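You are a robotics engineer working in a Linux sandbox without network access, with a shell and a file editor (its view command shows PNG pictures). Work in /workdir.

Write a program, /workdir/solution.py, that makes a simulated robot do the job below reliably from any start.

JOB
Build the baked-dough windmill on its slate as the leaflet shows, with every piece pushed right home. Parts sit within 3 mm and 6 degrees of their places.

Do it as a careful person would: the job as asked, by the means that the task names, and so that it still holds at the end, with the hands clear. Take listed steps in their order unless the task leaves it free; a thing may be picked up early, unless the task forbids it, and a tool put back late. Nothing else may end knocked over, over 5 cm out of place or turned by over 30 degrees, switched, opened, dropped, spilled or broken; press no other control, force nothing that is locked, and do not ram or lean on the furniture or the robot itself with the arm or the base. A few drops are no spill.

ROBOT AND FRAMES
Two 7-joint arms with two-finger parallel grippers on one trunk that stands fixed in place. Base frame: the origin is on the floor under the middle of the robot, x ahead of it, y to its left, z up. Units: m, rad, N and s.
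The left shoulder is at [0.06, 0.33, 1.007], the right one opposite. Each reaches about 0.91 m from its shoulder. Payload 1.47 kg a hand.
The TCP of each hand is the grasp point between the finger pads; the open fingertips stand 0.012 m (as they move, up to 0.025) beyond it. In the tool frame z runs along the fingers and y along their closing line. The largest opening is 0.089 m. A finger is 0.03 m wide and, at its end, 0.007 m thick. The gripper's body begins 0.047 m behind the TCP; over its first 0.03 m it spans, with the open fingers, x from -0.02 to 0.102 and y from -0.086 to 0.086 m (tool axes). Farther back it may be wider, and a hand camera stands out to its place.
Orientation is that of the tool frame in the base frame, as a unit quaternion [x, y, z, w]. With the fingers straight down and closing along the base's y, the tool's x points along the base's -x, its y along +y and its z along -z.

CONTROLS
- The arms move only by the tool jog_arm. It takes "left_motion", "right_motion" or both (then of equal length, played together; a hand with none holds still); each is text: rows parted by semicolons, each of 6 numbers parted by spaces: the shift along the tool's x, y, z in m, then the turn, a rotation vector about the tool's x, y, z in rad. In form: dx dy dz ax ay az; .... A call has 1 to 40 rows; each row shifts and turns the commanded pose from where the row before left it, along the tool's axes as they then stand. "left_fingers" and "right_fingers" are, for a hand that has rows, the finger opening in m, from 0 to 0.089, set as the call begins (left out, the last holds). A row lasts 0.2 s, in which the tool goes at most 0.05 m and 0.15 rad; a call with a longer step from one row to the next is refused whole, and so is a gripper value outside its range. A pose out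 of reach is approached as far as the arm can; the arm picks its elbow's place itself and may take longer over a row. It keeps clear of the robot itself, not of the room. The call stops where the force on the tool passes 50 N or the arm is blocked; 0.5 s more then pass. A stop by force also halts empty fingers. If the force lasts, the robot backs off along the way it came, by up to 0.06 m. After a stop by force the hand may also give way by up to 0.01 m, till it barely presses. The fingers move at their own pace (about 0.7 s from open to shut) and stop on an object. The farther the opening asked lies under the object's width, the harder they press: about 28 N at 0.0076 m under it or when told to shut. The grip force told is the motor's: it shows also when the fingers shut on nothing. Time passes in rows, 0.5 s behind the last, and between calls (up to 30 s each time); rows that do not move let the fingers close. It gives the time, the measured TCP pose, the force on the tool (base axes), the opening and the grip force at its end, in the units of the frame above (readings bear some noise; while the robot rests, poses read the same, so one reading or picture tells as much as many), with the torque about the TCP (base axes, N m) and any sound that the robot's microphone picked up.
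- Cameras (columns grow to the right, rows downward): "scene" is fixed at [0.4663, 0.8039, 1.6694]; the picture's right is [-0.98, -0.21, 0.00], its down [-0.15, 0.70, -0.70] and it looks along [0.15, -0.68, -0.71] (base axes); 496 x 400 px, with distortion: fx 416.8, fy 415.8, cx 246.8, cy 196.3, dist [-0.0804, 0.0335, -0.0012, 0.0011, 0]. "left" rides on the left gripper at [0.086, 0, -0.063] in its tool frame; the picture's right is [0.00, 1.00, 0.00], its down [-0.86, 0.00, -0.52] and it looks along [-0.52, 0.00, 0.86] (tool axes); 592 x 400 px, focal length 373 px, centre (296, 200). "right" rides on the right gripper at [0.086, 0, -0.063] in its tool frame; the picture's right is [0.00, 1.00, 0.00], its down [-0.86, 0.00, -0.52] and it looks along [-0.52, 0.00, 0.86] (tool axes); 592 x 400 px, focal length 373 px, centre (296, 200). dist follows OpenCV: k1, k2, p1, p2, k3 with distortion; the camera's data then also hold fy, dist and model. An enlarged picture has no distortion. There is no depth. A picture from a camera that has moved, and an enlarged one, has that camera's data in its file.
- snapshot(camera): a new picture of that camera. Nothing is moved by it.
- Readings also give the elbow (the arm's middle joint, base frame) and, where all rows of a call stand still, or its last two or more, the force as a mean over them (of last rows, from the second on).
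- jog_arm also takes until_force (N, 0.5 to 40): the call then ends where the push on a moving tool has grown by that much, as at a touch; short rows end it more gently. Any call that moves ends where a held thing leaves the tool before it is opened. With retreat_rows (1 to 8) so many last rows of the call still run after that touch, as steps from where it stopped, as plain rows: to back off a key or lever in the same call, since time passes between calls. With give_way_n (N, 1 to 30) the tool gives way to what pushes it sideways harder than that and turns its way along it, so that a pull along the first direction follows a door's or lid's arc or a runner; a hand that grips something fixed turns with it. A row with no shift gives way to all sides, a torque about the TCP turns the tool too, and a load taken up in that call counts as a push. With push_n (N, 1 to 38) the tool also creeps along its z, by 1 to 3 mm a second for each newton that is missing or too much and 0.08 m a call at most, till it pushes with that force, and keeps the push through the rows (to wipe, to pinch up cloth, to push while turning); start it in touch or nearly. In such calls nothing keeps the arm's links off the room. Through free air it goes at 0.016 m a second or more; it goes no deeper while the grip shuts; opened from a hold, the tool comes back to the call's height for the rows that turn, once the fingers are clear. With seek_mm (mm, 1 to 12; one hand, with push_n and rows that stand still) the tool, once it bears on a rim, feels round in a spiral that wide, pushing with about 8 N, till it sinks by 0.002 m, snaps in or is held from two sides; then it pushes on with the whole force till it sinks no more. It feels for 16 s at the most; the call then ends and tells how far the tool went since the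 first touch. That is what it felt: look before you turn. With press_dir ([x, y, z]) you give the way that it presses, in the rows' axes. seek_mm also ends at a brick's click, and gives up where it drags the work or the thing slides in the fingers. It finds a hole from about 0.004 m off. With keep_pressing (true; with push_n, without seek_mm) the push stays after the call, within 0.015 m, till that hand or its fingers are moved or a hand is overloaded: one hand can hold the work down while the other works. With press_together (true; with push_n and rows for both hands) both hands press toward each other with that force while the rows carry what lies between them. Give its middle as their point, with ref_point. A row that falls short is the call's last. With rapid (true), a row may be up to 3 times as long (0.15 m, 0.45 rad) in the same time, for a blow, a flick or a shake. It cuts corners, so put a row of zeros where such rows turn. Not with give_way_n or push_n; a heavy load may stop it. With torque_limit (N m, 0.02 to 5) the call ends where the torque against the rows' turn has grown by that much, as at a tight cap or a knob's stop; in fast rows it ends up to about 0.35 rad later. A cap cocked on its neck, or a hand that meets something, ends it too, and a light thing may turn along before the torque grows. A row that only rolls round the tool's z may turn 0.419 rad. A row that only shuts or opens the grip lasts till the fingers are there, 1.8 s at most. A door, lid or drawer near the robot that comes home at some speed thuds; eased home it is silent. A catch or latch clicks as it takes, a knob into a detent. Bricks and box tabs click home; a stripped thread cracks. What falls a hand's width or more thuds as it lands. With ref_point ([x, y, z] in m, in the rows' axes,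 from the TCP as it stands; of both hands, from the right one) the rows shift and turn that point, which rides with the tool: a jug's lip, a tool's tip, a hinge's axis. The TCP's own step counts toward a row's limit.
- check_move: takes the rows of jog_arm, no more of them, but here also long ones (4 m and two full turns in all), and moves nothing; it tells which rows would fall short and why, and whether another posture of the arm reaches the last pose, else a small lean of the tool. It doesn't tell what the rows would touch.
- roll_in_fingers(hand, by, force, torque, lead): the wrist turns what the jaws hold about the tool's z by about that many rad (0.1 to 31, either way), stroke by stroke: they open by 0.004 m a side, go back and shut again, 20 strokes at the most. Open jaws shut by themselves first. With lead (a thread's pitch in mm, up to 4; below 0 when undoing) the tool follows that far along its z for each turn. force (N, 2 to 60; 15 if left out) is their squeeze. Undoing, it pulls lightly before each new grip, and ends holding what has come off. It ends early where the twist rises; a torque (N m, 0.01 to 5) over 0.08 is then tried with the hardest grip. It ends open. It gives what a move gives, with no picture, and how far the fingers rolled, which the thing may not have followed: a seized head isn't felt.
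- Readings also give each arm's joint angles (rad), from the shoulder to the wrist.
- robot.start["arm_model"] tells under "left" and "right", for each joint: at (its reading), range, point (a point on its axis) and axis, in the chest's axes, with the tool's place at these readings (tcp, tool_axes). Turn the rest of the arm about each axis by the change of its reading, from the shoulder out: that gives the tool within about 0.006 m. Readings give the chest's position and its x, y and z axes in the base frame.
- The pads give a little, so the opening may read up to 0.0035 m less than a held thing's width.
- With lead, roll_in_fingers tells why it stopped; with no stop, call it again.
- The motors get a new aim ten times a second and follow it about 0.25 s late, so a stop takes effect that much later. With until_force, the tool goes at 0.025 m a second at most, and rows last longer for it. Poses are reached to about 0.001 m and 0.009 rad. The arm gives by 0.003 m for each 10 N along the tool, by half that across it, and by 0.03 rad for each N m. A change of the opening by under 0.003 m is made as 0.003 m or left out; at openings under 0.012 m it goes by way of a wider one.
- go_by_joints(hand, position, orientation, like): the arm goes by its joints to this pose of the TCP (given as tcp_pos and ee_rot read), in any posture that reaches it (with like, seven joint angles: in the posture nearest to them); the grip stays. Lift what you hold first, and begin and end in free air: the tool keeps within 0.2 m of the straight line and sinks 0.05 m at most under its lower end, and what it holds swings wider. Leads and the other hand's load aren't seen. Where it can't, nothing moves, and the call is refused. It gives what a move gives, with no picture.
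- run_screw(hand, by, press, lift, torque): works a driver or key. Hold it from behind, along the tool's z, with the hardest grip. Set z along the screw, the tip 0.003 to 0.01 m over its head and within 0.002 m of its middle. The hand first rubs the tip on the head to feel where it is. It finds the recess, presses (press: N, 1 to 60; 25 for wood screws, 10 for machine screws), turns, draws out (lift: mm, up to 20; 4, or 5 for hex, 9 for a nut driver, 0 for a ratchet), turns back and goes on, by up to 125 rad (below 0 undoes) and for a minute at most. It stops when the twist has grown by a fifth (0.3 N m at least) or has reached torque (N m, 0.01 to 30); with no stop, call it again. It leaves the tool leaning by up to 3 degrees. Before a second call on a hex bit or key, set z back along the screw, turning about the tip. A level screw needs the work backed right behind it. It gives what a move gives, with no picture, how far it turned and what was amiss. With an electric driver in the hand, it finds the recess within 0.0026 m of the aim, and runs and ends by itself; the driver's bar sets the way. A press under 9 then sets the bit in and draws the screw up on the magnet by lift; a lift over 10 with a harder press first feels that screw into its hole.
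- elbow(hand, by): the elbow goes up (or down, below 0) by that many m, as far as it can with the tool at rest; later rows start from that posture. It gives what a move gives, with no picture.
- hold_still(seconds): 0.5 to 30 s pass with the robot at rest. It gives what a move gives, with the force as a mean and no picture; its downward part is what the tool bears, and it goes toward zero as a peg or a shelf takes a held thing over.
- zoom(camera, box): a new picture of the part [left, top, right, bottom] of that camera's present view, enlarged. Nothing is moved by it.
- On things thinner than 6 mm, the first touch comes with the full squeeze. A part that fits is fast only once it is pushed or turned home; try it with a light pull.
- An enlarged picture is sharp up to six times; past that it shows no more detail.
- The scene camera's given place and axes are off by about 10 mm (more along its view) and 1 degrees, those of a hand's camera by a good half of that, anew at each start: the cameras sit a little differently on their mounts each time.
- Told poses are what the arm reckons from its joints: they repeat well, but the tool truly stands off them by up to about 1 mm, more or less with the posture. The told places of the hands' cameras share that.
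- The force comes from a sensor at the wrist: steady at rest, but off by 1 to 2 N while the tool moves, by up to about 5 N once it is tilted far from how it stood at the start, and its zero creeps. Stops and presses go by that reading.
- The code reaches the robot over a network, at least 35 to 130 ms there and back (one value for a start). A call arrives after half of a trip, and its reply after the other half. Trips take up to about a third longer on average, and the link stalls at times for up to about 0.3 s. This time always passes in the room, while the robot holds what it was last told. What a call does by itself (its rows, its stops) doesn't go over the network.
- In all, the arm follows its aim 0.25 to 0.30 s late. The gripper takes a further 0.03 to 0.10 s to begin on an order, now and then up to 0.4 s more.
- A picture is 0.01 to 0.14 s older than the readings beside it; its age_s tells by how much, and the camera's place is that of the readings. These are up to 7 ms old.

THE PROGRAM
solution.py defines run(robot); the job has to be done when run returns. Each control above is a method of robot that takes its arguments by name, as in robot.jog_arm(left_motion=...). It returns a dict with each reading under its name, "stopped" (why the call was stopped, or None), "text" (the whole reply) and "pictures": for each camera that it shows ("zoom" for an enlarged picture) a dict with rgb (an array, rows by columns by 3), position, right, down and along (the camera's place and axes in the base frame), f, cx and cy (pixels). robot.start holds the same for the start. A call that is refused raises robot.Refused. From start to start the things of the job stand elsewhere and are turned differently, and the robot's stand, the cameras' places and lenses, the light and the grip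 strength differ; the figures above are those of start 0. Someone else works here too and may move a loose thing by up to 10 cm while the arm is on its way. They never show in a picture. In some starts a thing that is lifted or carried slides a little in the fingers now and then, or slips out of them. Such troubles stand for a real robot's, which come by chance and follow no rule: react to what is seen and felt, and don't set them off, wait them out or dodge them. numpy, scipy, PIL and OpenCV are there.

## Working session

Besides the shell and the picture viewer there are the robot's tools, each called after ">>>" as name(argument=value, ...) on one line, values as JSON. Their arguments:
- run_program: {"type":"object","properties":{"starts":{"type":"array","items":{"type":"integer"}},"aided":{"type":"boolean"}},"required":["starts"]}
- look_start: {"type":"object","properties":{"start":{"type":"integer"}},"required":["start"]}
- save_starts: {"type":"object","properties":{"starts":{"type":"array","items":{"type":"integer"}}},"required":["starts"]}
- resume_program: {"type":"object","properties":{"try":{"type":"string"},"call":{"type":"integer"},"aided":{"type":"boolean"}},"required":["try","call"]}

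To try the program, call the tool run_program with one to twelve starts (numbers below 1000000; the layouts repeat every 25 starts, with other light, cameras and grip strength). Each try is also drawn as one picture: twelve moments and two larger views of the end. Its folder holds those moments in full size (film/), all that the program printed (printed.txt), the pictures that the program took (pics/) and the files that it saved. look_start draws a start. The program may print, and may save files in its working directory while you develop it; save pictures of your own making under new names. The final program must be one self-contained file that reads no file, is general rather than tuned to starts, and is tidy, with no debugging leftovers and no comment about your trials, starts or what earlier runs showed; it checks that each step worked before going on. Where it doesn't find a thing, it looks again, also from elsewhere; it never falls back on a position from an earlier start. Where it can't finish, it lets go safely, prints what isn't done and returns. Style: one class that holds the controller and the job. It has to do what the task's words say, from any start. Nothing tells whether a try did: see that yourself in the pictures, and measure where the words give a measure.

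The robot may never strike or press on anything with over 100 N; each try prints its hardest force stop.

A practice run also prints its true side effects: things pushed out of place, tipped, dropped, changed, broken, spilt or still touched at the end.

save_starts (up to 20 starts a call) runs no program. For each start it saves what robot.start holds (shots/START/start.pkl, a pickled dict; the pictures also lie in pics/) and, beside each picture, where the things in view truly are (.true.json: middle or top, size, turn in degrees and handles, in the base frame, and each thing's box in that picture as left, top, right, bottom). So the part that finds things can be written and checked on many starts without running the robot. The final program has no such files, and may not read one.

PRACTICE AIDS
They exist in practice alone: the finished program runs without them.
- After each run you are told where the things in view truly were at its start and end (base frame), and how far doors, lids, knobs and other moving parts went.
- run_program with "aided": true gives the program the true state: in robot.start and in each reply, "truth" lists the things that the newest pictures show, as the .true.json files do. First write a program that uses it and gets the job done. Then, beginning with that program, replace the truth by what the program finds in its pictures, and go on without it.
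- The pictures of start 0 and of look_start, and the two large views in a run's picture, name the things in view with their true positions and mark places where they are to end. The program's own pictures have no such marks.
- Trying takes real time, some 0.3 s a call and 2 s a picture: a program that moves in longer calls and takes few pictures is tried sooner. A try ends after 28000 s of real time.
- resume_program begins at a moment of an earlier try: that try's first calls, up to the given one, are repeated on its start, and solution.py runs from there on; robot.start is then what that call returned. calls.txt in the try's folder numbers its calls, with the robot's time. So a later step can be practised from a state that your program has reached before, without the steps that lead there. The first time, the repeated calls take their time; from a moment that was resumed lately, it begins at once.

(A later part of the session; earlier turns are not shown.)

>>> run_program(starts=[236,226,232,242,244,245,246,247,248,249])

```text
start 236: the program ran to its end; ended at 2166 s after 876 calls; force stops 0; side effects: none; picture: runs/031_start236/film.png
truly, at the start (base frame, m): windmill base middle [0.66, 0.07, 0.763], turned -90.0 degrees; door wall middle [0.472, 0.415, 0.787], turned -90.0 degrees; two-window wall middle [0.524, 0.415, 0.787], turned -90.0 degrees; one-window wall middle [0.576, 0.415, 0.787], turned -90.0 degrees; picket fence middle [0.524, 0.305, 0.778], turned -90.0 degrees; little flour sack middle [0.452, 0.187, 0.773], turned -139.0 degrees; one-window wall middle [0.628, 0.415, 0.787], turned -90.0 degrees; picket fence middle [0.576, 0.305, 0.778], turned -90.0 degrees; little flour sack middle [0.475, 0.136,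 0.773], turned -90.0 degrees; doorstep middle [0.417, 0.447, 0.75], turned -86.0 degrees; wheat sheaf middle [0.591, 0.235, 0.788], turned 77.0 degrees; gallery deck middle [0.6, -0.15, 0.765], turned -90.0 degrees; large tower storey middle [0.587, -0.276, 0.772], turned 178.0 degrees; medium tower storey middle [0.505, -0.295, 0.772], turned -90.0 degrees; small tower storey middle [0.475, -0.202, 0.772], turned -90.0 degrees; dark windmill roof middle [0.475, -0.089, 0.776], turned 0.0 degrees
truly, at the end (base frame, m): windmill base middle [0.66, 0.07, 0.763], turned -90.0 degrees; door wall middle [0.649, 0.07, 0.795], turned 90.0 degrees; two-window wall middle [0.721, 0.07, 0.795], turned -90.0 degrees; one-window wall middle [0.685, 0.034, 0.795], turned -179.0 degrees; picket fence middle [0.59, -0.002, 0.786], turned -90.0 degrees; little flour sack middle [0.659, -0.019, 0.785], turned -151.0 degrees; picket fence middle [0.59, 0.142, 0.786], turned -90.0 degrees; little flour sack middle [0.719, -0.019, 0.785], turned -178.0 degrees; doorstep middle [0.633, 0.07, 0.776], turned -90.0 degrees; wheat sheaf middle [0.69, 0.16, 0.8], turned 68.0 degrees; gallery deck middle [0.686, 0.07, 0.831], turned 180.0 degrees; large tower storey middle [0.685, 0.07, 0.854], turned 90.0 degrees; medium tower storey middle [0.685, 0.07, 0.884], turned 0.0 degrees; small tower storey middle [0.685, 0.071, 0.914], turned 1.0 degrees; dark windmill roof middle [0.711, 0.071, 0.948], turned -89.0 degrees; finial middle [0.685, 0.071, 0.976], turned -44.0 degrees
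Trying again: the flour sack slipped out.
Trying again: the gallery deck slipped out.
Trying again: the gallery deck could not be reached by the fingers.
Trying again: the gallery deck slipped out.
Trying again: the roof slipped out.
Trying again: the hub cap slipped out.

start 226: the program ran to its end; ended at 1750 s after 747 calls; force stops 0; side effects: none; picture: runs/031_start226/film.png
truly, at the start (base frame, m): windmill base middle [0.61, 0.02, 0.763], turned -90.0 degrees; door wall middle [0.422, 0.365, 0.787], turned -90.0 degrees; two-window wall middle [0.474, 0.365, 0.787], turned -90.0 degrees; one-window wall middle [0.526, 0.365, 0.787], turned -90.0 degrees; picket fence middle [0.474, 0.255, 0.778], turned -90.0 degrees; little flour sack middle [0.479, 0.139, 0.773], turned -146.0 degrees; one-window wall middle [0.578, 0.365, 0.787], turned -90.0 degrees; picket fence middle [0.526, 0.255, 0.778], turned -90.0 degrees; little flour sack middle [0.455, 0.069, 0.773], turned 118.0 degrees; doorstep middle [0.39, 0.434, 0.763], turned -173.0 degrees; wheat sheaf middle [0.578, 0.228, 0.792], turned -90.0 degrees; gallery deck middle [0.55, -0.2, 0.765], turned -90.0 degrees; large tower storey middle [0.542, -0.336, 0.772], turned 89.0 degrees; medium tower storey middle [0.425, -0.345, 0.772], turned -120.0 degrees; small tower storey middle [0.425, -0.252, 0.772], turned -90.0 degrees; dark windmill roof middle [0.443, -0.155, 0.776], turned -177.0 degrees
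truly, at the end (base frame, m): windmill base middle [0.61, 0.02, 0.763], turned -90.0 degrees; door wall middle [0.599, 0.02, 0.795], turned 90.0 degrees; two-window wall middle [0.671, 0.02, 0.795], turned 90.0 degrees; one-window wall middle [0.636, -0.017, 0.795], turned -180.0 degrees; picket fence middle [0.54, -0.052, 0.786], turned -90.0 degrees; little flour sack middle [0.609, -0.069, 0.785], turned -142.0 degrees; one-window wall middle [0.635, 0.056, 0.795], turned -180.0 degrees; picket fence middle [0.54, 0.091, 0.786], turned -90.0 degrees; little flour sack middle [0.669, -0.07, 0.785], turned 131.0 degrees; doorstep middle [0.583, 0.02, 0.776], turned -90.0 degrees; wheat sheaf middle [0.64, 0.111, 0.8], turned -95.0 degrees; gallery deck middle [0.635, 0.021, 0.831], turned -90.0 degrees; large tower storey middle [0.635, 0.02, 0.854], turned 90.0 degrees; medium tower storey middle [0.635, 0.02, 0.884], turned -179.0 degrees; small tower storey middle [0.635, 0.02, 0.914], turned -179.0 degrees; dark windmill roof middle [0.661, 0.021, 0.948], turned -89.0 degrees
Trying again: the tower does not show well.

start 232: the program ran to its end; ended at 1757 s after 764 calls; force stops 0; side effects: none; picture: runs/031_start232/film.png
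truly, at the start (base frame, m): windmill base middle [0.683, 0.057, 0.763], turned 91.0 degrees; door wall middle [0.472, 0.365, 0.787], turned -90.0 degrees; two-window wall middle [0.524, 0.365, 0.787], turned -90.0 degrees; one-window wall middle [0.576, 0.365, 0.787], turned -90.0 degrees; picket fence middle [0.524, 0.255, 0.778], turned -90.0 degrees; little flour sack middle [0.448, 0.169, 0.773], turned 5.0 degrees; one-window wall middle [0.628, 0.365, 0.787], turned -90.0 degrees; picket fence middle [0.576, 0.255, 0.778], turned -90.0 degrees; little flour sack middle [0.524, 0.059, 0.773], turned 111.0 degrees; doorstep middle [0.404, 0.367, 0.75], turned 79.0 degrees; wheat sheaf middle [0.531, 0.184, 0.788], turned -113.0 degrees; gallery deck middle [0.618, -0.219, 0.765], turned 179.0 degrees; large tower storey middle [0.63, -0.36, 0.772], turned 70.0 degrees; medium tower storey middle [0.459, -0.354, 0.772], turned 44.0 degrees; small tower storey middle [0.475, -0.252, 0.772], turned -90.0 degrees; dark windmill roof middle [0.47, -0.151, 0.776], turned -45.0 degrees
truly, at the end (base frame, m): windmill base middle [0.634, 0.026, 0.763], turned -94.0 degrees; door wall middle [0.624, 0.027, 0.795], turned 87.0 degrees; two-window wall middle [0.696, 0.022, 0.795], turned -94.0 degrees; one-window wall middle [0.657, -0.012, 0.795], turned 176.0 degrees; picket fence middle [0.561, -0.042, 0.786], turned -93.0 degrees; little flour sack middle [0.628, -0.064, 0.785], turned -4.0 degrees; picket fence middle [0.57, 0.102, 0.786], turned -94.0 degrees; little flour sack middle [0.687, -0.068, 0.785], turned 118.0 degrees; doorstep middle [0.608, 0.027, 0.776], turned -93.0 degrees; wheat sheaf middle [0.669, 0.114, 0.8], turned -116.0 degrees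; gallery deck middle [0.66, 0.024, 0.831], turned 86.0 degrees; large tower storey middle [0.66, 0.025, 0.854], turned -3.0 degrees; medium tower storey middle [0.66, 0.024, 0.884], turned -3.0 degrees; small tower storey middle [0.66, 0.024, 0.914], turned -3.0 degrees; dark windmill roof middle [0.686, 0.022, 0.948], turned -93.0 degrees; finial middle [0.66, 0.024, 0.976], turned -128.0 degrees

start 242: the program ran to its end; ended at 1857 s after 799 calls; force stops 0; side effects: none; picture: runs/031_start242/film.png
truly, at the start (base frame, m): windmill base middle [0.722, -0.077, 0.763], turned 88.0 degrees; door wall middle [0.522, 0.265, 0.787], turned -90.0 degrees; two-window wall middle [0.574, 0.265, 0.787], turned -90.0 degrees; one-window wall middle [0.626, 0.265, 0.787], turned -90.0 degrees; picket fence middle [0.574, 0.155, 0.778], turned -90.0 degrees; little flour sack middle [0.521, -0.019, 0.773], turned -121.0 degrees; one-window wall middle [0.678, 0.265, 0.787], turned -90.0 degrees; picket fence middle [0.626, 0.155, 0.778], turned -90.0 degrees; little flour sack middle [0.58, 0.062, 0.773], turned 34.0 degrees; doorstep middle [0.452, 0.254, 0.75], turned 89.0 degrees; wheat sheaf middle [0.678, 0.128, 0.792], turned -90.0 degrees; gallery deck middle [0.65, -0.3, 0.765], turned -90.0 degrees; large tower storey middle [0.67, -0.435, 0.772], turned -90.0 degrees; medium tower storey middle [0.5, -0.454, 0.772], turned -147.0 degrees; small tower storey middle [0.525, -0.352, 0.772], turned -90.0 degrees; dark windmill roof middle [0.525, -0.239, 0.776], turned 0.0 degrees
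truly, at the end (base frame, m): windmill base middle [0.675, -0.073, 0.763], turned -87.0 degrees; door wall middle [0.664, -0.073, 0.795], turned 93.0 degrees; two-window wall middle [0.737, -0.069, 0.795], turned -87.0 degrees; one-window wall middle [0.702, -0.108, 0.795], turned 3.0 degrees; picket fence middle [0.609, -0.148, 0.786], turned -87.0 degrees; little flour sack middle [0.679, -0.163, 0.785], turned -113.0 degrees; one-window wall middle [0.698, -0.035, 0.795], turned 4.0 degrees; picket fence middle [0.601, -0.005, 0.786], turned -87.0 degrees; little flour sack middle [0.739, -0.159, 0.785], turned -75.0 degrees; doorstep middle [0.648, -0.075, 0.776], turned -87.0 degrees; wheat sheaf middle [0.7, 0.018, 0.8], turned -103.0 degrees; gallery deck middle [0.701, -0.071, 0.831], turned -177.0 degrees; large tower storey middle [0.701, -0.071, 0.854], turned 3.0 degrees; medium tower storey middle [0.701, -0.071, 0.884], turned -177.0 degrees; small tower storey middle [0.7, -0.071, 0.914], turned -177.0 degrees; dark windmill roof middle [0.726, -0.07, 0.948], turned -87.0 degrees
Trying again: the flour sack slipped out.

start 244: the program ran to its end; ended at 1611 s after 739 calls; force stops 0; side effects: none; picture: runs/031_start244/film.png
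truly, at the start (base frame, m): windmill base middle [0.71, 0.02, 0.763], turned -90.0 degrees; door wall middle [0.522, 0.365, 0.787], turned -90.0 degrees; two-window wall middle [0.574, 0.365, 0.787], turned -90.0 degrees; one-window wall middle [0.626, 0.365, 0.787], turned -90.0 degrees; picket fence middle [0.574, 0.255, 0.778], turned -90.0 degrees; little flour sack middle [0.513, 0.162, 0.773], turned 114.0 degrees; one-window wall middle [0.678, 0.365, 0.787], turned -90.0 degrees; picket fence middle [0.626, 0.255, 0.778], turned -90.0 degrees; little flour sack middle [0.579, 0.131, 0.773], turned 26.0 degrees; doorstep middle [0.484, 0.084, 0.763], turned 16.0 degrees; wheat sheaf middle [0.689, 0.186, 0.788], turned -166.0 degrees; gallery deck middle [0.65, -0.2, 0.765], turned -90.0 degrees; large tower storey middle [0.659, -0.355, 0.772], turned 48.0 degrees; medium tower storey middle [0.555, -0.345, 0.772], turned -90.0 degrees; small tower storey middle [0.525, -0.252, 0.772], turned -90.0 degrees; dark windmill roof middle [0.509, -0.14, 0.776], turned -40.0 degrees
truly, at the end (base frame, m): windmill base middle [0.71, 0.02, 0.763], turned -90.0 degrees; door wall middle [0.699, 0.02, 0.795], turned -90.0 degrees; two-window wall middle [0.771, 0.02, 0.795], turned -90.0 degrees; one-window wall middle [0.735, -0.017, 0.795], turned 0.0 degrees; picket fence middle [0.64, -0.052, 0.786], turned -90.0 degrees; little flour sack middle [0.709, -0.07, 0.785], turned 164.0 degrees; one-window wall middle [0.735, 0.056, 0.795], turned -1.0 degrees; picket fence middle [0.64, 0.092, 0.786], turned -90.0 degrees; little flour sack middle [0.769, -0.07, 0.785], turned 6.0 degrees; doorstep middle [0.683, 0.02, 0.776], turned -90.0 degrees; wheat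 sheaf middle [0.74, 0.11, 0.8], turned 174.0 degrees; gallery deck middle [0.735, 0.02, 0.831], turned -180.0 degrees; large tower storey middle [0.734, 0.019, 0.854], turned 0.0 degrees; medium tower storey middle [0.734, 0.019, 0.884], turned 90.0 degrees; small tower storey middle [0.735, 0.019, 0.914], turned 179.0 degrees; dark windmill roof middle [0.761, 0.019, 0.948], turned -90.0 degrees
Trying again: the door wall slipped out.

start 245: the program ran to its end; ended at 1785 s after 772 calls; force stops 0; side effects: none; picture: runs/031_start245/film.png
truly, at the start (base frame, m): windmill base middle [0.61, 0.12, 0.763], turned -90.0 degrees; door wall middle [0.422, 0.465, 0.787], turned -90.0 degrees; two-window wall middle [0.474, 0.465, 0.787], turned -90.0 degrees; one-window wall middle [0.526, 0.465, 0.787], turned -90.0 degrees; picket fence middle [0.474, 0.355, 0.778], turned -90.0 degrees; little flour sack middle [0.458, 0.098, 0.773], turned -79.0 degrees; one-window wall middle [0.578, 0.465, 0.787], turned -90.0 degrees; picket fence middle [0.526, 0.355, 0.778], turned -90.0 degrees; little flour sack middle [0.45, 0.259, 0.773], turned -112.0 degrees; doorstep middle [0.359, 0.228, 0.757], turned 161.0 degrees; wheat sheaf middle [0.578, 0.328, 0.792], turned -90.0 degrees; gallery deck middle [0.567, -0.118, 0.765], turned 87.0 degrees; large tower storey middle [0.57, -0.235, 0.772], turned -90.0 degrees; medium tower storey middle [0.455, -0.245, 0.772], turned -90.0 degrees; small tower storey middle [0.413, -0.164, 0.772], turned -72.0 degrees; dark windmill roof middle [0.425, -0.039, 0.776], turned 0.0 degrees
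truly, at the end (base frame, m): windmill base middle [0.61, 0.12, 0.763], turned -90.0 degrees; door wall middle [0.599, 0.12, 0.795], turned 90.0 degrees; two-window wall middle [0.672, 0.121, 0.795], turned 90.0 degrees; one-window wall middle [0.635, 0.084, 0.795], turned -178.0 degrees; picket fence middle [0.541, 0.048, 0.786], turned 90.0 degrees; little flour sack middle [0.669, 0.03, 0.785], turned -125.0 degrees; picket fence middle [0.54, 0.192, 0.786], turned 90.0 degrees; little flour sack middle [0.609, 0.031, 0.785], turned 126.0 degrees; doorstep middle [0.583, 0.121, 0.776], turned -90.0 degrees; wheat sheaf middle [0.64, 0.21, 0.8], turned -107.0 degrees; gallery deck middle [0.636, 0.121, 0.831], turned 90.0 degrees; large tower storey middle [0.635, 0.121, 0.854], turned 0.0 degrees; medium tower storey middle [0.636, 0.121, 0.884], turned 0.0 degrees; small tower storey middle [0.635, 0.12, 0.914], turned -90.0 degrees; dark windmill roof middle [0.661, 0.12, 0.948], turned -90.0 degrees; finial middle [0.635, 0.121, 0.976], turned 117.0 degrees
Trying again: the large storey is not between the fingers.
Trying again: the small storey slipped out.

start 246: the program ran to its end; ended at 2522 s after 935 calls; force stops 1, the hardest at 50 N; side effects: none; picture: runs/031_start246/film.png
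truly, at the start (base frame, m): windmill base middle [0.56, -0.08, 0.763], turned -90.0 degrees; door wall middle [0.372, 0.265, 0.787], turned -90.0 degrees; two-window wall middle [0.424, 0.265, 0.787], turned -90.0 degrees; one-window wall middle [0.476, 0.265, 0.787], turned -90.0 degrees; picket fence middle [0.424, 0.155, 0.778], turned -90.0 degrees; little flour sack middle [0.363, 0.009, 0.773], turned -139.0 degrees; one-window wall middle [0.528, 0.265, 0.787], turned -90.0 degrees; picket fence middle [0.476, 0.155, 0.778], turned -90.0 degrees; little flour sack middle [0.347, -0.105, 0.773], turned -97.0 degrees; doorstep middle [0.32, 0.222, 0.758], turned 154.0 degrees; wheat sheaf middle [0.338, 0.106, 0.788], turned 120.0 degrees; gallery deck middle [0.5, -0.3, 0.765], turned -90.0 degrees; large tower storey middle [0.496, -0.462, 0.772], turned -112.0 degrees; medium tower storey middle [0.405, -0.445, 0.772], turned -90.0 degrees; small tower storey middle [0.375, -0.352, 0.772], turned -90.0 degrees; finial middle [0.528, 0.184, 0.774], turned -90.0 degrees
truly, at the end (base frame, m): windmill base middle [0.56, -0.08, 0.763], turned -90.0 degrees; door wall middle [0.549, -0.08, 0.795], turned 90.0 degrees; picket fence middle [0.49, -0.152, 0.786], turned -90.0 degrees; little flour sack middle [0.559, -0.169, 0.785], turned -146.0 degrees; one-window wall middle [0.586, -0.044, 0.795], turned 0.0 degrees; picket fence middle [0.491, -0.008, 0.786], turned -90.0 degrees; doorstep middle [0.533, -0.08, 0.776], turned -90.0 degrees; wheat sheaf middle [0.591, 0.011, 0.8], turned 85.0 degrees; gallery deck middle [0.587, -0.08, 0.831], turned -90.0 degrees; large tower storey middle [0.587, -0.08, 0.854], turned -90.0 degrees; medium tower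 storey middle [0.588, -0.08, 0.884], turned 0.0 degrees; small tower storey middle [0.588, -0.08, 0.914], turned 0.0 degrees; dark windmill roof middle [0.944, 0.008, 0.764], turned -121.0 degrees; finial middle [0.93, -0.056, 0.748], turned 62.0 degrees; square axle middle [0.604, 0.411, 0.749], turned 159.0 degrees; dark sail cross-arm middle [0.631, 0.44, 0.757], turned 36.0 degrees
Trying again: the dark sail does not go in.
Trying again: the tower does not show well.
Trying again: the tower does not show well.
Trying again: the roof does not show where it was.
Trying again: the tower does not show well.
Trying again: the dark sail or its seat does not look as it should.
Trying again: the dark sail or its seat does not look as it should.
Trying again: the dark sail or its seat does not look as it should.
Trying again: the dark sail or its seat does not look as it should.
Trying again: the dark sail or its seat does not look as it should.
Trying again: the dark sail or its seat does not look as it should.
Trying again: the dark sail or its seat does not look as it should.
Trying again: the dark sail or its seat does not look as it should.
Trying again: the dark sail or its seat does not look as it should.
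Stopped: mounting the dark sail did not work. Not mounted: dark sail, light sail, hub cap.

start 247: the program ran to its end; ended at 1833 s after 778 calls; force stops 0; side effects: none; picture: runs/031_start247/film.png
truly, at the start (base frame, m): windmill base middle [0.56, 0.02, 0.763], turned -90.0 degrees; door wall middle [0.372, 0.365, 0.787], turned -90.0 degrees; two-window wall middle [0.424, 0.365, 0.787], turned -90.0 degrees; one-window wall middle [0.476, 0.365, 0.787], turned -90.0 degrees; picket fence middle [0.424, 0.255, 0.778], turned -90.0 degrees; little flour sack middle [0.425, 0.064, 0.773], turned 158.0 degrees; one-window wall middle [0.528, 0.365, 0.787], turned -90.0 degrees; picket fence middle [0.476, 0.255, 0.778], turned -90.0 degrees; little flour sack middle [0.426, 0.15, 0.773], turned -34.0 degrees; doorstep middle [0.3, 0.296, 0.758], turned 10.0 degrees; wheat sheaf middle [0.528, 0.228, 0.792], turned -90.0 degrees; gallery deck middle [0.5, -0.2, 0.765], turned -90.0 degrees; large tower storey middle [0.508, -0.328, 0.772], turned 64.0 degrees; medium tower storey middle [0.388, -0.327, 0.772], turned 135.0 degrees; small tower storey middle [0.37, -0.217, 0.772], turned -89.0 degrees; dark windmill roof middle [0.353, -0.13, 0.776], turned -110.0 degrees
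truly, at the end (base frame, m): windmill base middle [0.56, 0.02, 0.763], turned -90.0 degrees; door wall middle [0.549, 0.02, 0.795], turned 91.0 degrees; two-window wall middle [0.621, 0.02, 0.795], turned 91.0 degrees; one-window wall middle [0.585, -0.016, 0.795], turned 179.0 degrees; picket fence middle [0.49, -0.052, 0.786], turned -90.0 degrees; little flour sack middle [0.619, -0.07, 0.785], turned 177.0 degrees; picket fence middle [0.491, 0.092, 0.786], turned -90.0 degrees; little flour sack middle [0.558, -0.069, 0.785], turned -48.0 degrees; doorstep middle [0.533, 0.02, 0.776], turned -90.0 degrees; wheat sheaf middle [0.59, 0.11, 0.8], turned -117.0 degrees; gallery deck middle [0.584, 0.02, 0.831], turned -90.0 degrees; large tower storey middle [0.585, 0.019, 0.854], turned 90.0 degrees; medium tower storey middle [0.585, 0.019, 0.884], turned 90.0 degrees; small tower storey middle [0.585, 0.02, 0.914], turned 0.0 degrees; dark windmill roof middle [0.611, 0.02, 0.948], turned -90.0 degrees; finial middle [0.585, 0.02, 0.976], turned -120.0 degrees
Trying again: the wheat sheaf does not show where it was.

start 248: the program ran to its end; ended at 1736 s after 762 calls; force stops 0; side effects: none; picture: runs/031_start248/film.png
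truly, at the start (base frame, m): windmill base middle [0.685, 0.047, 0.763], turned -91.0 degrees; door wall middle [0.472, 0.365, 0.787], turned -90.0 degrees; two-window wall middle [0.524, 0.365, 0.787], turned -90.0 degrees; one-window wall middle [0.576, 0.365, 0.787], turned -90.0 degrees; picket fence middle [0.524, 0.255, 0.778], turned -90.0 degrees; little flour sack middle [0.458, 0.167, 0.773], turned -10.0 degrees; one-window wall middle [0.628, 0.365, 0.787], turned -90.0 degrees; picket fence middle [0.576, 0.255, 0.778], turned -90.0 degrees; little flour sack middle [0.464, -0.027, 0.773], turned -164.0 degrees; doorstep middle [0.411, 0.281, 0.758], turned 144.0 degrees; wheat sheaf middle [0.466, 0.108, 0.788], turned 24.0 degrees; gallery deck middle [0.614, -0.216, 0.765], turned 171.0 degrees; large tower storey middle [0.601, -0.344, 0.772], turned -70.0 degrees; medium tower storey middle [0.505, -0.345, 0.772], turned -90.0 degrees; small tower storey middle [0.481, -0.259, 0.772], turned 82.0 degrees; dark windmill roof middle [0.475, -0.139, 0.776], turned 0.0 degrees
truly, at the end (base frame, m): windmill base middle [0.685, 0.047, 0.763], turned -91.0 degrees; door wall middle [0.674, 0.047, 0.795], turned 89.0 degrees; two-window wall middle [0.746, 0.047, 0.795], turned -90.0 degrees; one-window wall middle [0.71, 0.01, 0.795], turned 179.0 degrees; picket fence middle [0.614, -0.024, 0.786], turned -91.0 degrees; little flour sack middle [0.682, -0.042, 0.785], turned -38.0 degrees; one-window wall middle [0.711, 0.083, 0.795], turned 180.0 degrees; picket fence middle [0.616, 0.12, 0.786], turned -91.0 degrees; little flour sack middle [0.742, -0.044, 0.785], turned 95.0 degrees; doorstep middle [0.658, 0.047, 0.776], turned -91.0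 degrees; wheat sheaf middle [0.717, 0.137, 0.8], turned 16.0 degrees; gallery deck middle [0.71, 0.047, 0.831], turned 89.0 degrees; large tower storey middle [0.709, 0.047, 0.854], turned -1.0 degrees; medium tower storey middle [0.709, 0.046, 0.884], turned 90.0 degrees; small tower storey middle [0.71, 0.047, 0.914], turned -90.0 degrees; dark windmill roof middle [0.736, 0.047, 0.948], turned -90.0 degrees

start 249: the program ran to its end; ended at 1690 s after 750 calls; force stops 0; side effects: none; picture: runs/031_start249/film.png
truly, at the start (base frame, m): windmill base middle [0.71, -0.03, 0.763], turned -90.0 degrees; door wall middle [0.522, 0.315, 0.787], turned -90.0 degrees; two-window wall middle [0.574, 0.315, 0.787], turned -90.0 degrees; one-window wall middle [0.626, 0.315, 0.787], turned -90.0 degrees; picket fence middle [0.574, 0.205, 0.778], turned -90.0 degrees; little flour sack middle [0.56, 0.066, 0.773], turned 34.0 degrees; one-window wall middle [0.678, 0.315, 0.787], turned -90.0 degrees; picket fence middle [0.626, 0.205, 0.778], turned -90.0 degrees; little flour sack middle [0.495, 0.036, 0.773], turned -158.0 degrees; doorstep middle [0.452, 0.117, 0.749], turned -71.0 degrees; wheat sheaf middle [0.678, 0.178, 0.792], turned -90.0 degrees; gallery deck middle [0.65, -0.25, 0.765], turned -90.0 degrees; large tower storey middle [0.67, -0.385, 0.772], turned -90.0 degrees; medium tower storey middle [0.555, -0.395, 0.772], turned -90.0 degrees; small tower storey middle [0.494, -0.3, 0.772], turned 142.0 degrees; dark windmill roof middle [0.525, -0.189, 0.776], turned 0.0 degrees
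truly, at the end (base frame, m): windmill base middle [0.71, -0.03, 0.763], turned -90.0 degrees; door wall middle [0.699, -0.03, 0.795], turned 90.0 degrees; two-window wall middle [0.771, -0.03, 0.795], turned -90.0 degrees; one-window wall middle [0.735, -0.067, 0.795], turned -180.0 degrees; picket fence middle [0.641, -0.103, 0.786], turned 90.0 degrees; little flour sack middle [0.769, -0.12, 0.785], turned 60.0 degrees; one-window wall middle [0.736, 0.006, 0.795], turned -180.0 degrees; picket fence middle [0.64, 0.041, 0.786], turned -90.0 degrees; little flour sack middle [0.709, -0.12, 0.785], turned -158.0 degrees; doorstep middle [0.683, -0.03, 0.776], turned -90.0 degrees; wheat sheaf middle [0.741, 0.059, 0.8], turned -93.0 degrees; gallery deck middle [0.736, -0.03, 0.831], turned 0.0 degrees; large tower storey middle [0.735, -0.031, 0.854], turned 180.0 degrees; medium tower storey middle [0.735, -0.031, 0.884], turned 180.0 degrees; small tower storey middle [0.735, -0.031, 0.914], turned 90.0 degrees; dark windmill roof middle [0.762, -0.03, 0.948], turned -89.0 degrees
Trying again: the light sail is not between the fingers.
```

```bash
cd /workdir; for d in runs/031_*; do echo "$d $(grep -hE 'END|leant|Traceback' $d/log.txt | cut -c1-100) $(grep GAUGE $d/log.txt | tail -1 | cut -c14-220)"; done; n=$(grep -n "MOUNT dark sail" runs/031_start246/log.txt | cut -d: -f1); tail -n +$((n-6)) runs/031_start246/log.txt | grep -v "reg[0-9]/" | cut -c1-230 | head -90
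```

```text
runs/031_start226  747  1750s  END 20 real 4503   GAUGE [0.6 0. ]  gal 0.7,0.5 lar 0.7,0.4 med 1.2,0.0 sma 0.5,0.0 roo 0.6,0.4 fin 0.7,0.2 axl 0.6,0.0 dar 0.6,-0.4 lig 0.6,-0.1 hub 0.6,0.0 [1.6s]
runs/031_start232  764  1757s  END 20 real 4565   GAUGE [ 1.5 -0.4]  gal 1.5,0.4 lar 1.4,1.0 med 1.5,0.3 sma 1.2,-0.4 roo 1.6,-0.1 fin 1.6,-0.0 axl 1.6,-0.6 dar 1.6,-0.7 lig 1.6,-0.5 hub 1.6,-0.5 [1.8s]
runs/031_start236  876  2166s  END 20 real 5072   GAUGE [1.3 0.7]  gal 1.3,-0.0 lar 1.0,-0.3 med 1.4,0.2 sma 0.7,0.5 roo 1.3,0.9 fin 1.9,0.8 axl 1.3,0.6 dar 1.3,0.6 lig 1.3,0.3 hub 1.3,1.0 [1.7s]
runs/031_start242  799  1856s  END 20 real 4698   GAUGE [0.1 0.3]  gal 1.3,-0.1 lar 1.5,0.1 med 1.4,-0.5 sma 0.7,0.0 roo 0.2,-0.1 fin 0.7,0.4 axl 0.2,0.0 dar 0.2,0.2 lig 0.2,0.6 hub 0.2,0.8 [1.7s]
runs/031_start244  739  1611s  END 20 real 4187   GAUGE [ 0.5 -1. ]  gal 0.2,0.2 lar -0.2,-0.8 med 0.4,-1.3 sma 0.3,-0.2 roo 0.8,-0.9 fin 1.0,-0.3 axl 0.8,-0.8 dar 0.8,-1.4 lig 0.8,-1.4 hub 0.8,-1.2 [1.6s]
runs/031_start245  772  1785s  END 20 real 4594   GAUGE [0.4 0.1]  gal 1.0,0.8 lar 0.7,1.3 med 1.5,0.5 sma 1.2,0.1 roo 0.5,0.1 fin 1.1,0.6 axl 0.5,0.2 dar 0.5,-0.1 lig 0.5,-0.2 hub 0.5,0.1 [1.7s]
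runs/031_start246  935  2522s  END 17 real 5722   GAUGE [2.9 0.9]  gal 1.7,-0.2 lar 2.4,-0.2 med 3.1,-0.1 sma 3.4,-0.6 roo 2.1,1.1 fin 4.5,0.5 axl 2.1,1.1 [6.1s]
runs/031_start247  778  1833s  END 20 real 4746   GAUGE [ 0.6 -0.6]  gal -0.5,-0.2 lar 0.1,-0.6 med 0.7,-0.3 sma 0.3,-0.1 roo 0.5,0.2 fin 1.0,-0.5 axl 0.5,-0.5 dar 0.5,-1.1 lig 0.5,-1.1 hub 0.5,-0.5 [1.6s]
runs/031_start248  762  1736s  END 20 real 4442   GAUGE [ 0.8 -0.6]  gal -0.2,0.5 lar -0.3,-0.0 med 0.5,-0.5 sma 0.6,-0.2 roo 1.0,0.2 fin 1.3,0.3 axl 0.9,-0.7 dar 0.9,-1.4 lig 0.9,-1.0 hub 0.9,-1.3 [1.7s]
runs/031_start249  750  1690s  END 20 real 4404   GAUGE [ 1.2 -1. ]  gal 0.7,0.3 lar 0.3,-0.3 med 0.7,-0.7 sma 0.7,-1.0 roo 1.1,-0.1 fin 1.9,-0.2 axl 1.1,-1.2 dar 1.1,-0.5 lig 1.1,-2.0 hub 1.1,-1.9 [1.7s]
 528  1229s    PLUMB hold right 56 0.3 [-0.0, 0.0, -1.0] o 0.054 F 5.7 [0.2, 0.4, 0.8]
 529  1231s    let go None [0.4, 0.4, 0.6] None None
 531  1234s   PLUMB False [1.7s]
 536  1254s    GAUGE [ 0.4 -0.1]  gal 0.4,-0.1 lar 1.0,-0.4 med 1.6,0.0 sma 1.3,0.1 roo 0.6,-0.0 fin 0.3,0.0 axl 0.6,-0.3 [1.3s]
 536  1254s   PLUMB True [1.3s]
 536  1254s  ==== MOUNT dark sail real 3056
 536  1254s   route dark sail left final 2.27 w 32 z src [0.0, -0.0, -1.0] dst [1.0, -0.0, -0.0] [0.9s]
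 540  1276s     spot dark sail 0.78 moved [0.4 0.1]  [0.0s]
 542  1281s     free  [621.2 208.3 779.3] F [0.1, -0.1, -0.6] M [0.01, 0.02, -0.02]
 545  1286s   picked None o 0.031 F 6.7 [0.3s]
 548  1302s    watch ['left', 'right'] [-0.5  0.1 -0.8] [0.6s]
 550  1302s    short [-0.5  1.2 60.1] [-3.  -0.5  0.5] [7.  4.8 8.2] home [543.9 -80.6 943.7] [2.8s]
 553  1306s    short [ 0.2 -0.1 48.5] [-0.3  0.  -0.1] [6.8 4.9 8.2] home [543.9 -80.7 943.8] [0.3s]
 555  1309s     felt [-1.9, 2.0, -0.9] [469.4 -81.5 942.9]
 556  1311s     free  [478.4 -82.6 941.8] F [-1.7, 2.2, -0.8] M [-0.02, -0.06, -0.34]
 557  1313s     felt [-1.8, 2.0, -0.7] [478.3 -82.7 942.5]
 559  1313s     short [ 0.1 -0.1 38.6] [ 0.2  0.  -0.1] [6.6 5.  8.1] home [544.3 -81.1 944. ] [0.3s]
 560  1314s     free  [482.1 -81.7 941.7] F [-2.0, 2.0, -0.8] M [-0.01, -0.07, -0.32]
 561  1316s     felt [-2.0, 2.1, -0.9] [482.1 -81.7 942.2]
 563  1316s     short [-0.4 -0.1 34.7] [-0.3 -0.  -0. ] [6.6 5.  8.2] home [544.3 -80.8 943.5] [0.3s]
 564  1318s     free  [487.2 -81.5 942.3] F [-2.6, 1.9, -0.8] M [-0.01, -0.06, -0.33]
 565  1320s     felt [-2.4, 2.0, -1.0] [487.3 -81.5 943. ]
 567  1320s     short [-0.7  0.1 32.3] [ 0.7  0.1 -0.2] [6.1 5.1 7.8] home [546.9 -81.1 944. ] [1.2s]
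 567  1320s    slide_in False
 570  1323s    short [-0.8 -0.5 53.6] [ 0.6 -0.2 -0.4] [6.4 4.7 4.1] home [545.4 -80.8 943.6] [2.9s]
 573  1328s    short [-0.5 -0.2 48.1] [-0.2 -0.2  0.8] [6.3 4.8 4.1] home [545.4 -81.4 944.2] [0.3s]
 575  1331s     felt [-1.9, 2.2, -1.0] [470.1 -83.2 943.7]
 576  1333s     free  [481.1 -82.3 943.8] F [-1.9, 2.0, -1.1] M [-0.01, -0.06, -0.34]
 577  1334s     felt [-1.8, 2.1, -1.1] [481.  -82.3 944.4]
 579  1334s     short [-0.5 -0.2 37. ] [ 0.1 -0.1  0.2] [6. 5. 6.] home [545.5 -81.6 944.8] [0.3s]
 580  1336s     free  [483.3 -82.4 943.5] F [-1.9, 2.2, -1.0] M [-0.01, -0.07, -0.36]
 581  1338s     felt [-1.8, 2.2, -1.0] [483.3 -82.5 944.2]
 583  1338s     short [-0.3 -0.1 32.2] [-0.2 -0.1  0.8] [6.  5.  7.6] home [542.9 -81.4 944.4] [0.3s]
 584  1340s     free  [485.9 -83.1 944.4] F [-1.9, 2.2, -1.1] M [-0.01, -0.03, -0.36]
 585  1341s     felt [-1.9, 2.1, -1.1] [485.8 -83.1 945. ]
 587  1341s     short [-0.3  0.3 32.1] [-0.1  0.1  0.6] [5.9 5.  8.1] home [545.4 -81.9 944.8] [0.3s]
 588  1343s     free  [491.5 -82.  942.7] F [-2.9, 2.1, -1.0] M [-0.01, -0.03, -0.37]
 589  1345s     felt [-2.9, 2.3, -1.1] [491.5 -82.  943.3]
 591  1345s     short [-0.9 -0.1 30.3] [ 0.9 -0.   0.5] [5.7 5.  7.6] home [549.4 -81.5 944. ] [1.2s]
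 591  1345s    slide_in False
 594  1349s    short [-0.6  0.5 51.8] [0.1 0.5 0.6] [6.2 4.8 4.1] home [545.3 -81.6 945.4] [2.8s]
 597  1353s    short [-0.3  0.2 47.6] [-0.1 -0.  -0.4] [6.2 4.8 4. ] home [545.6 -81.6 944.7] [0.3s]
 600  1355s    short [-0.2  0.3 48.7] [ 0.2  0.3 -0.9] [6.2 4.8 4. ] home [545.6 -82.6 945.1] [0.2s]
 603  1356s    short [ 0.1  0.3 49.1] [ 0.3  0.5 -0.4] [6.2 4.8 4. ] home [547.5 -82.4 944.9] [0.2s]
 604  1358s   !! insert the dark sail does not go in
 604  1358s   put_away dark sail
 606  1373s      TEXT ['heard: thud, thud, thud']
 609  1378s     STOP  [635.7 439.7 781.1] F [0.1, 0.3, 1.1] M [-0.05, 0.02, -0.03]
 609  1378s     let go dark sail [0.1, 0.3, 1.1] by force [635.6 438.2 759.8]
 617  1408s    !! gauge the tower does not show well
 617  1408s   !! plumb the tower does not show well
 623  1440s    !! gauge the tower does not show well
 623  1440s   !! plumb the tower does not show well
 628  1460s    GAUGE [2.9 0.9]  gal 1.7,-0.2 lar 2.4,-0.2 med 3.1,-0.1 sma 3.4,-0.6 roo 2.1,1.1 fin 4.5,0.5 axl 2.1,1.1 [6.1s]
 632  1485s     !! spot the roof does not show where it was
 632  1485s    !! close_on the roof does not show where it was
 632  1485s   !! plumb the roof does not show where it was
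 638  1516s    !! gauge the tower does not show well
 638  1516s   !! plumb the tower does not show well
 638  1516s   seek dark sail
 645  1544s    hunt dark sail 0.31 [636.  439.5 745.2]  [0.3s]
 645  1544s    hunt dark sail 0.28 [639.1 437.  747.3]  [0.2s]
 645  1544s    hunt dark sail 0.42 [635.9 439.2 756.9]  [0.4s]
 645  1544s   route dark sail left final 2.49 w 32 z src [0.01, -0.32, -0.95] dst [0.97, -0.26, -0.0] [0.4s]
 647  1552s     spot dark sail 0.73 moved [0.1 0.2]  [0.0s]
 649  1557s     free  [645.5 442.4 782.5] F [0.3, 0.6, -0.3] M [-0.12, 0.04, -0.02]
 652  1562s   picked None o 0.031 F 5.7 [0.1s]
 656  1589s    watch ['left', 'right'] [-0.5 -0.1 -0.9] [0.7s]
 658  1589s    short NONE
 658  1589s   !! insert the dark sail or its seat does not look as it should
 658  1589s   check_base
 665  1611s   base 0.83 [559.2 -81.3 774. ] 0.1  [0.7s]
 665  1611s   put_away dark sail
 669  1628s     STOP  [637.6 440.  782.3] F [-0.5, 0.2, -0.7] M [-0.03, -0.07, -0.04]
 669  1628s     let go dark sail [-0.5, 0.2, -0.7] by force [633.7 437.8 757.4]
 671  1632s   seek dark sail
 677  1649s    hunt dark sail 0.31 [633.3 437.8 745.1]  [0.3s]
 677  1649s    hunt dark sail 0.33 [632.5 437.6 749.4]  [0.2s]
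 677  1649s    hunt dark sail 0.67 [633.8 438.1 760.4]  [0.4s]
 677  1649s   route dark sail left final 2.87 w 32 z src [-0.12, -0.13, -0.98] dst [1.0, -0.0, -0.0] [0.5s]
 681  1664s     spot dark sail 0.74 moved [0.1 0.1]  [0.0s]
 683  1669s     free  [635.  438.5 782.8] F [0.2, 0.3, -0.3] M [-0.05, 0.03, -0.01]
 686  1674s   picked None o 0.0302 F 7.0 [0.2s]
 689  1691s    watch ['left', 'right'] [-0.5  0.1 -0.9] [0.6s]
 691  1691s    short NONE
 691  1691s   !! insert the dark sail or its seat does not look as it should
 691  1691s   check_base
 697  1712s   base 0.85 [559.1 -81.1 774. ] 0.1  [0.8s]
 697  1712s   put_away dark sail
 702  1731s     STOP  [633.1 439.3 782.5] F [0.1, 0.3, 1.2] M [-0.06, 0.03, -0.02]
```

View /workdir/runs/031_start246/film.png

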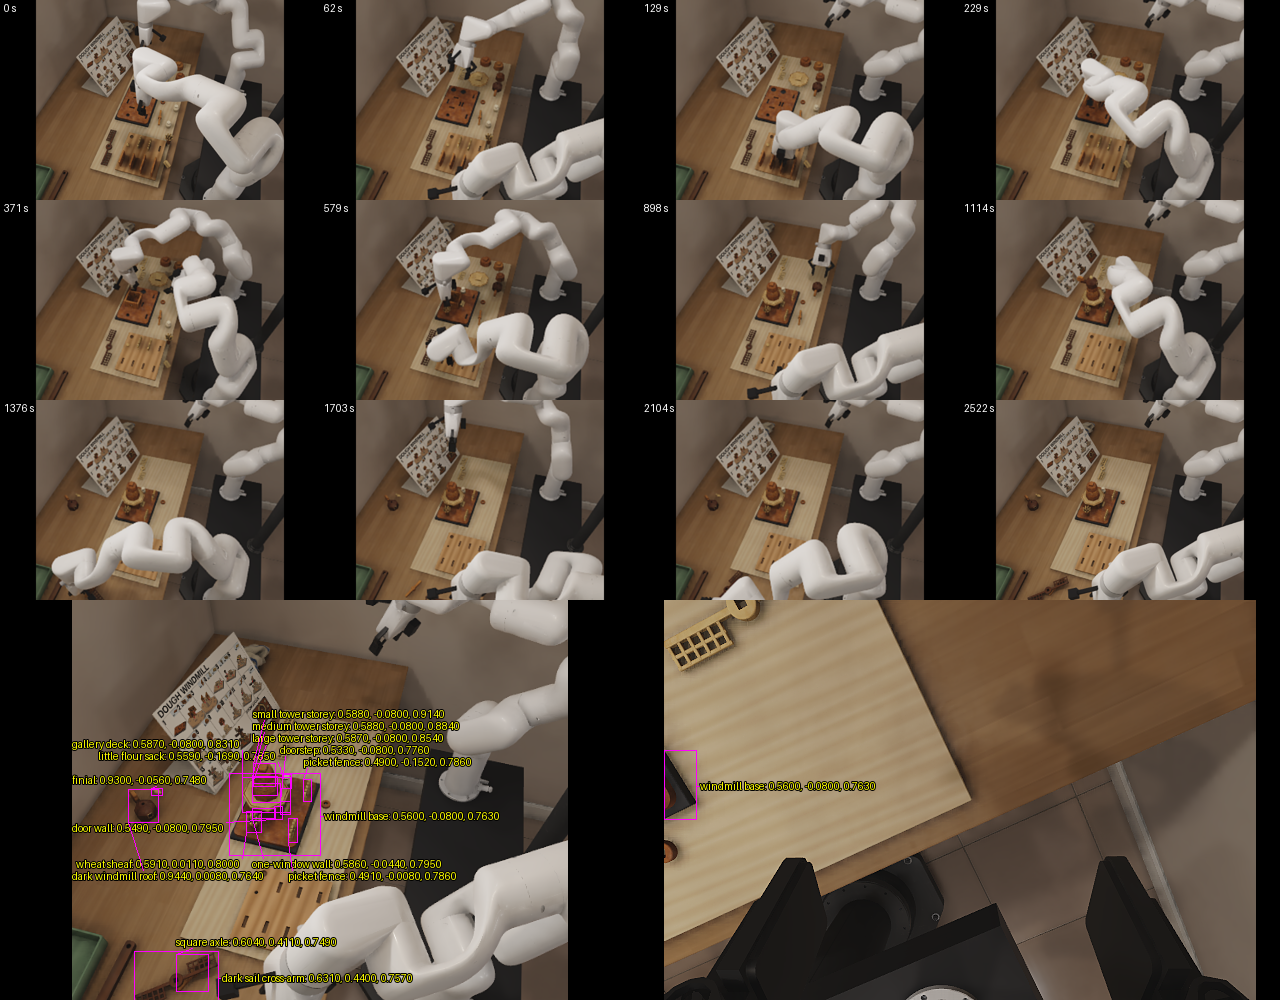

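```bash
cd /workdir && export OMP_NUM_THREADS=1 && grep -nE "^ *(553|563|567|570|579|591|594) .*reg" runs/031_start246/log.txt | cut -c1-220; grep -n "force\b.*50\|STOP stopped" runs/031_start246/log.txt | cut -c1-260; python dev/g1.py runs/031_start246/s0563_reg.pkl runs/031_start246/s0567_reg.pkl runs/031_start246/s0570_reg.pkl runs/031_start246/s0603_reg.pkl -r >/dev/null; python -c "
import cv2; i=cv2.imread('dev/v.png'); cv2.imwrite('dev/v.png',cv2.resize(i,None,fx=.62,fy=.62,interpolation=cv2.INTER_AREA))"
```

```text
374: 553  1306s     reg2/t mill 0.68 [-0.   0.4  0.7][-0.   0.   0.1] | dark sail 0.49 [ 0.2 -0.3  0. ][0.4 0.2 0.1]  | axle 0.82 [-0.4  0.  -1.2][-0.1 -0.9  0.4] 
383: 563  1316s      reg2/t mill 0.66 [0.  0.4 0.5][-0.   0.   0.1] | dark sail 0.50 [ 0.3 -0.3  0.2][0.5 0.2 0. ]  | axle 0.82 [-0.  -0.1 -1.1][-0.1 -1.   0.6] 
387: 567  1320s      reg2/t mill 0.60 [0.4 0.2 0.7][-0.   0.   0.1] | dark sail 0.51 [ 0.3 -0.3  0.3][0.5 0.2 0. ]  | axle 0.67 [ 0.1 -0.3 -1. ][ 0.1 -0.6  0.4] 
388: 567  1320s      reg2/8 mill 0.61 [1.5 0.5 1.3][-0.1  0.4  0. ] | dark sail 0.51 [ 0.1 -0.3  0.1][0.5 0.2 0. ]  | axle 0.78 [ 1.2 -0.4 -1.3][ 0.1 -0.8  0.2] 
389: 567  1320s      reg2/28 mill 0.61 [1.5 0.5 1.3][-0.1  0.4  0.1] | dark sail 0.51 [ 0.1 -0.3  0.1][0.5 0.2 0. ]  | axle 0.77 [ 1.1 -0.4 -1.3][ 0.1 -0.8  0.2] 
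392: 570  1323s     reg2/8 mill 0.64 [0.8 0.9 1.1][-0.2  0.3 -0.1] | dark sail 0.48 [ 0.6 -0.3  0.1][0.7 0.6 0.1]  | axle 0.36 [ 1.2 -1.2  0.9][0.3 0.6 0.3] 
393: 570  1323s     reg2/28 mill 0.64 [0.7 1.  1. ][-0.2  0.3 -0.1] | dark sail 0.47 [ 0.6 -0.3  0.1][0.6 0.6 0.1]  | axle 0.41 [ 0.4 -1.  -1.5][0.2 0.2 0.2] 
394: 570  1323s     reg2/8 mill 0.64 [0.8 0.9 1.1][-0.2  0.3 -0.1] | dark sail 0.47 [ 0.3 -0.3  0.2][ 0.7 -0.1 -0.2]  | axle 0.35 [ 1.2 -1.3  0.8][0.3 1.  0.3] 
395: 570  1323s     reg2/28 mill 0.63 [0.6 1.  1. ][-0.2  0.3 -0.1] | dark sail 0.46 [ 0.3 -0.3  0.1][ 0.7 -0.1 -0.2]  | axle 0.41 [ 0.4 -1.  -1.5][0.3 0.2 0.2] 
396: 570  1323s     reg2/8 mill 0.64 [0.8 0.9 1.1][-0.2  0.3 -0.1] | dark sail 0.47 [ 0.4 -0.2  0.1][0.7 0.3 0.1]  | axle 0.36 [ 1.2 -1.2  0.8][0.2 0.7 0.3] 
397: 570  1323s     reg2/28 mill 0.64 [0.7 1.  1. ][-0.2  0.3 -0.1] | dark sail 0.47 [ 0.4 -0.2  0.2][0.8 0.3 0.1]  | axle 0.41 [ 0.5 -1.1 -1.5][0.2 0.2 0.2] 
404: 579  1334s      reg2/t mill 0.60 [0.8 1.  1.3][-0.2  0.3 -0.1] | dark sail 0.50 [ 0.5 -0.4  0.1][0.6 0.5 0.1]  | axle 0.60 [ 0.3 -1.5 -0.5][-0.1  0.2  0.7] 
416: 591  1345s      reg2/t mill 0.54 [2.1 0.9 1.2][-0.2  0.3 -0.1] | dark sail 0.51 [ 0.3 -0.5  0.6][0.7 0.5 0.1]  | axle 0.51 [-0.1 -1.4 -1.2][-0.2 -0.3  0.6] 
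417: 591  1345s      reg2/8 mill 0.57 [3.1 0.7 1.3][-0.2  0.5  0.2] | dark sail 0.50 [ 0.5 -0.4 -0.1][1.  0.2 0. ]  | axle 0.76 [ 1.7 -1.4 -1. ][-0.2 -0.6  0.4] 
418: 591  1345s      reg2/28 mill 0.57 [3.1 0.6 1.3][-0.2  0.5  0.2] | dark sail 0.50 [ 0.5 -0.4 -0.2][1.  0.2 0. ]  | axle 0.75 [ 1.6 -1.4 -1. ][-0.2 -0.6  0.3] 
421: 594  1349s     reg2/8 mill 0.62 [2.8 0.  1.5][-0.2  0.5  0.3] | dark sail 0.48 [ 0.5 -0.4 -0.6][ 0.5 -0.4  0. ]  | axle 0.41 [-1.9 -0.7 -0.1][-1.  -1.2  0.8] 
422: 594  1349s     reg2/28 mill 0.61 [2.8 0.6 1.5][-0.2  0.5  0. ] | dark sail 0.48 [ 0.3 -0.5 -0.1][ 0.5 -0.1  0. ]  | axle 0.38 [ 2.5 -1.7  3.5][-0.2 -0.   0.8] 
423: 594  1349s     reg2/8 mill 0.62 [ 2.8 -0.   1.5][-0.2  0.5  0.4] | dark sail 0.48 [ 0.3 -0.2 -0. ][ 0.7  0.2 -0. ]  | axle 0.41 [-1.9 -0.6 -0.1][-1.  -1.2  0.8] 
424: 594  1349s     reg2/28 mill 0.61 [2.8 0.4 1.6][-0.2  0.5  0.1] | dark sail 0.48 [ 0.1 -0.2  0.3][ 0.6  0.4 -0. ]  | axle 0.38 [ 2.5 -1.5  3.4][-0.3  0.   0.9] 
425: 594  1349s     reg2/8 mill 0.62 [ 2.8 -0.   1.5][-0.2  0.5  0.4] | dark sail 0.48 [ 0.3 -0.2 -0. ][0.7 0.2 0. ]  | axle 0.41 [-1.9 -0.6 -0.1][-1.  -1.2  0.8] 
426: 594  1349s     reg2/28 mill 0.61 [2.8 0.5 1.6][-0.2  0.5  0.1] | dark sail 0.48 [ 0.1 -0.2  0.4][0.7 0.5 0. ]  | axle 0.38 [ 2.5 -1.6  3.5][-0.2 -0.   0.8] 
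559: 770  1958s     STOP stopped in row 3 (left hand): the force on the tool passed its limit at 50 N (the readings are from after the stop); the commanded pose is now the measured one [630.2 438.4 782.5] F [-0.1, -0.1, -0.1] M [-0.02, -0.03, -0.03]
```

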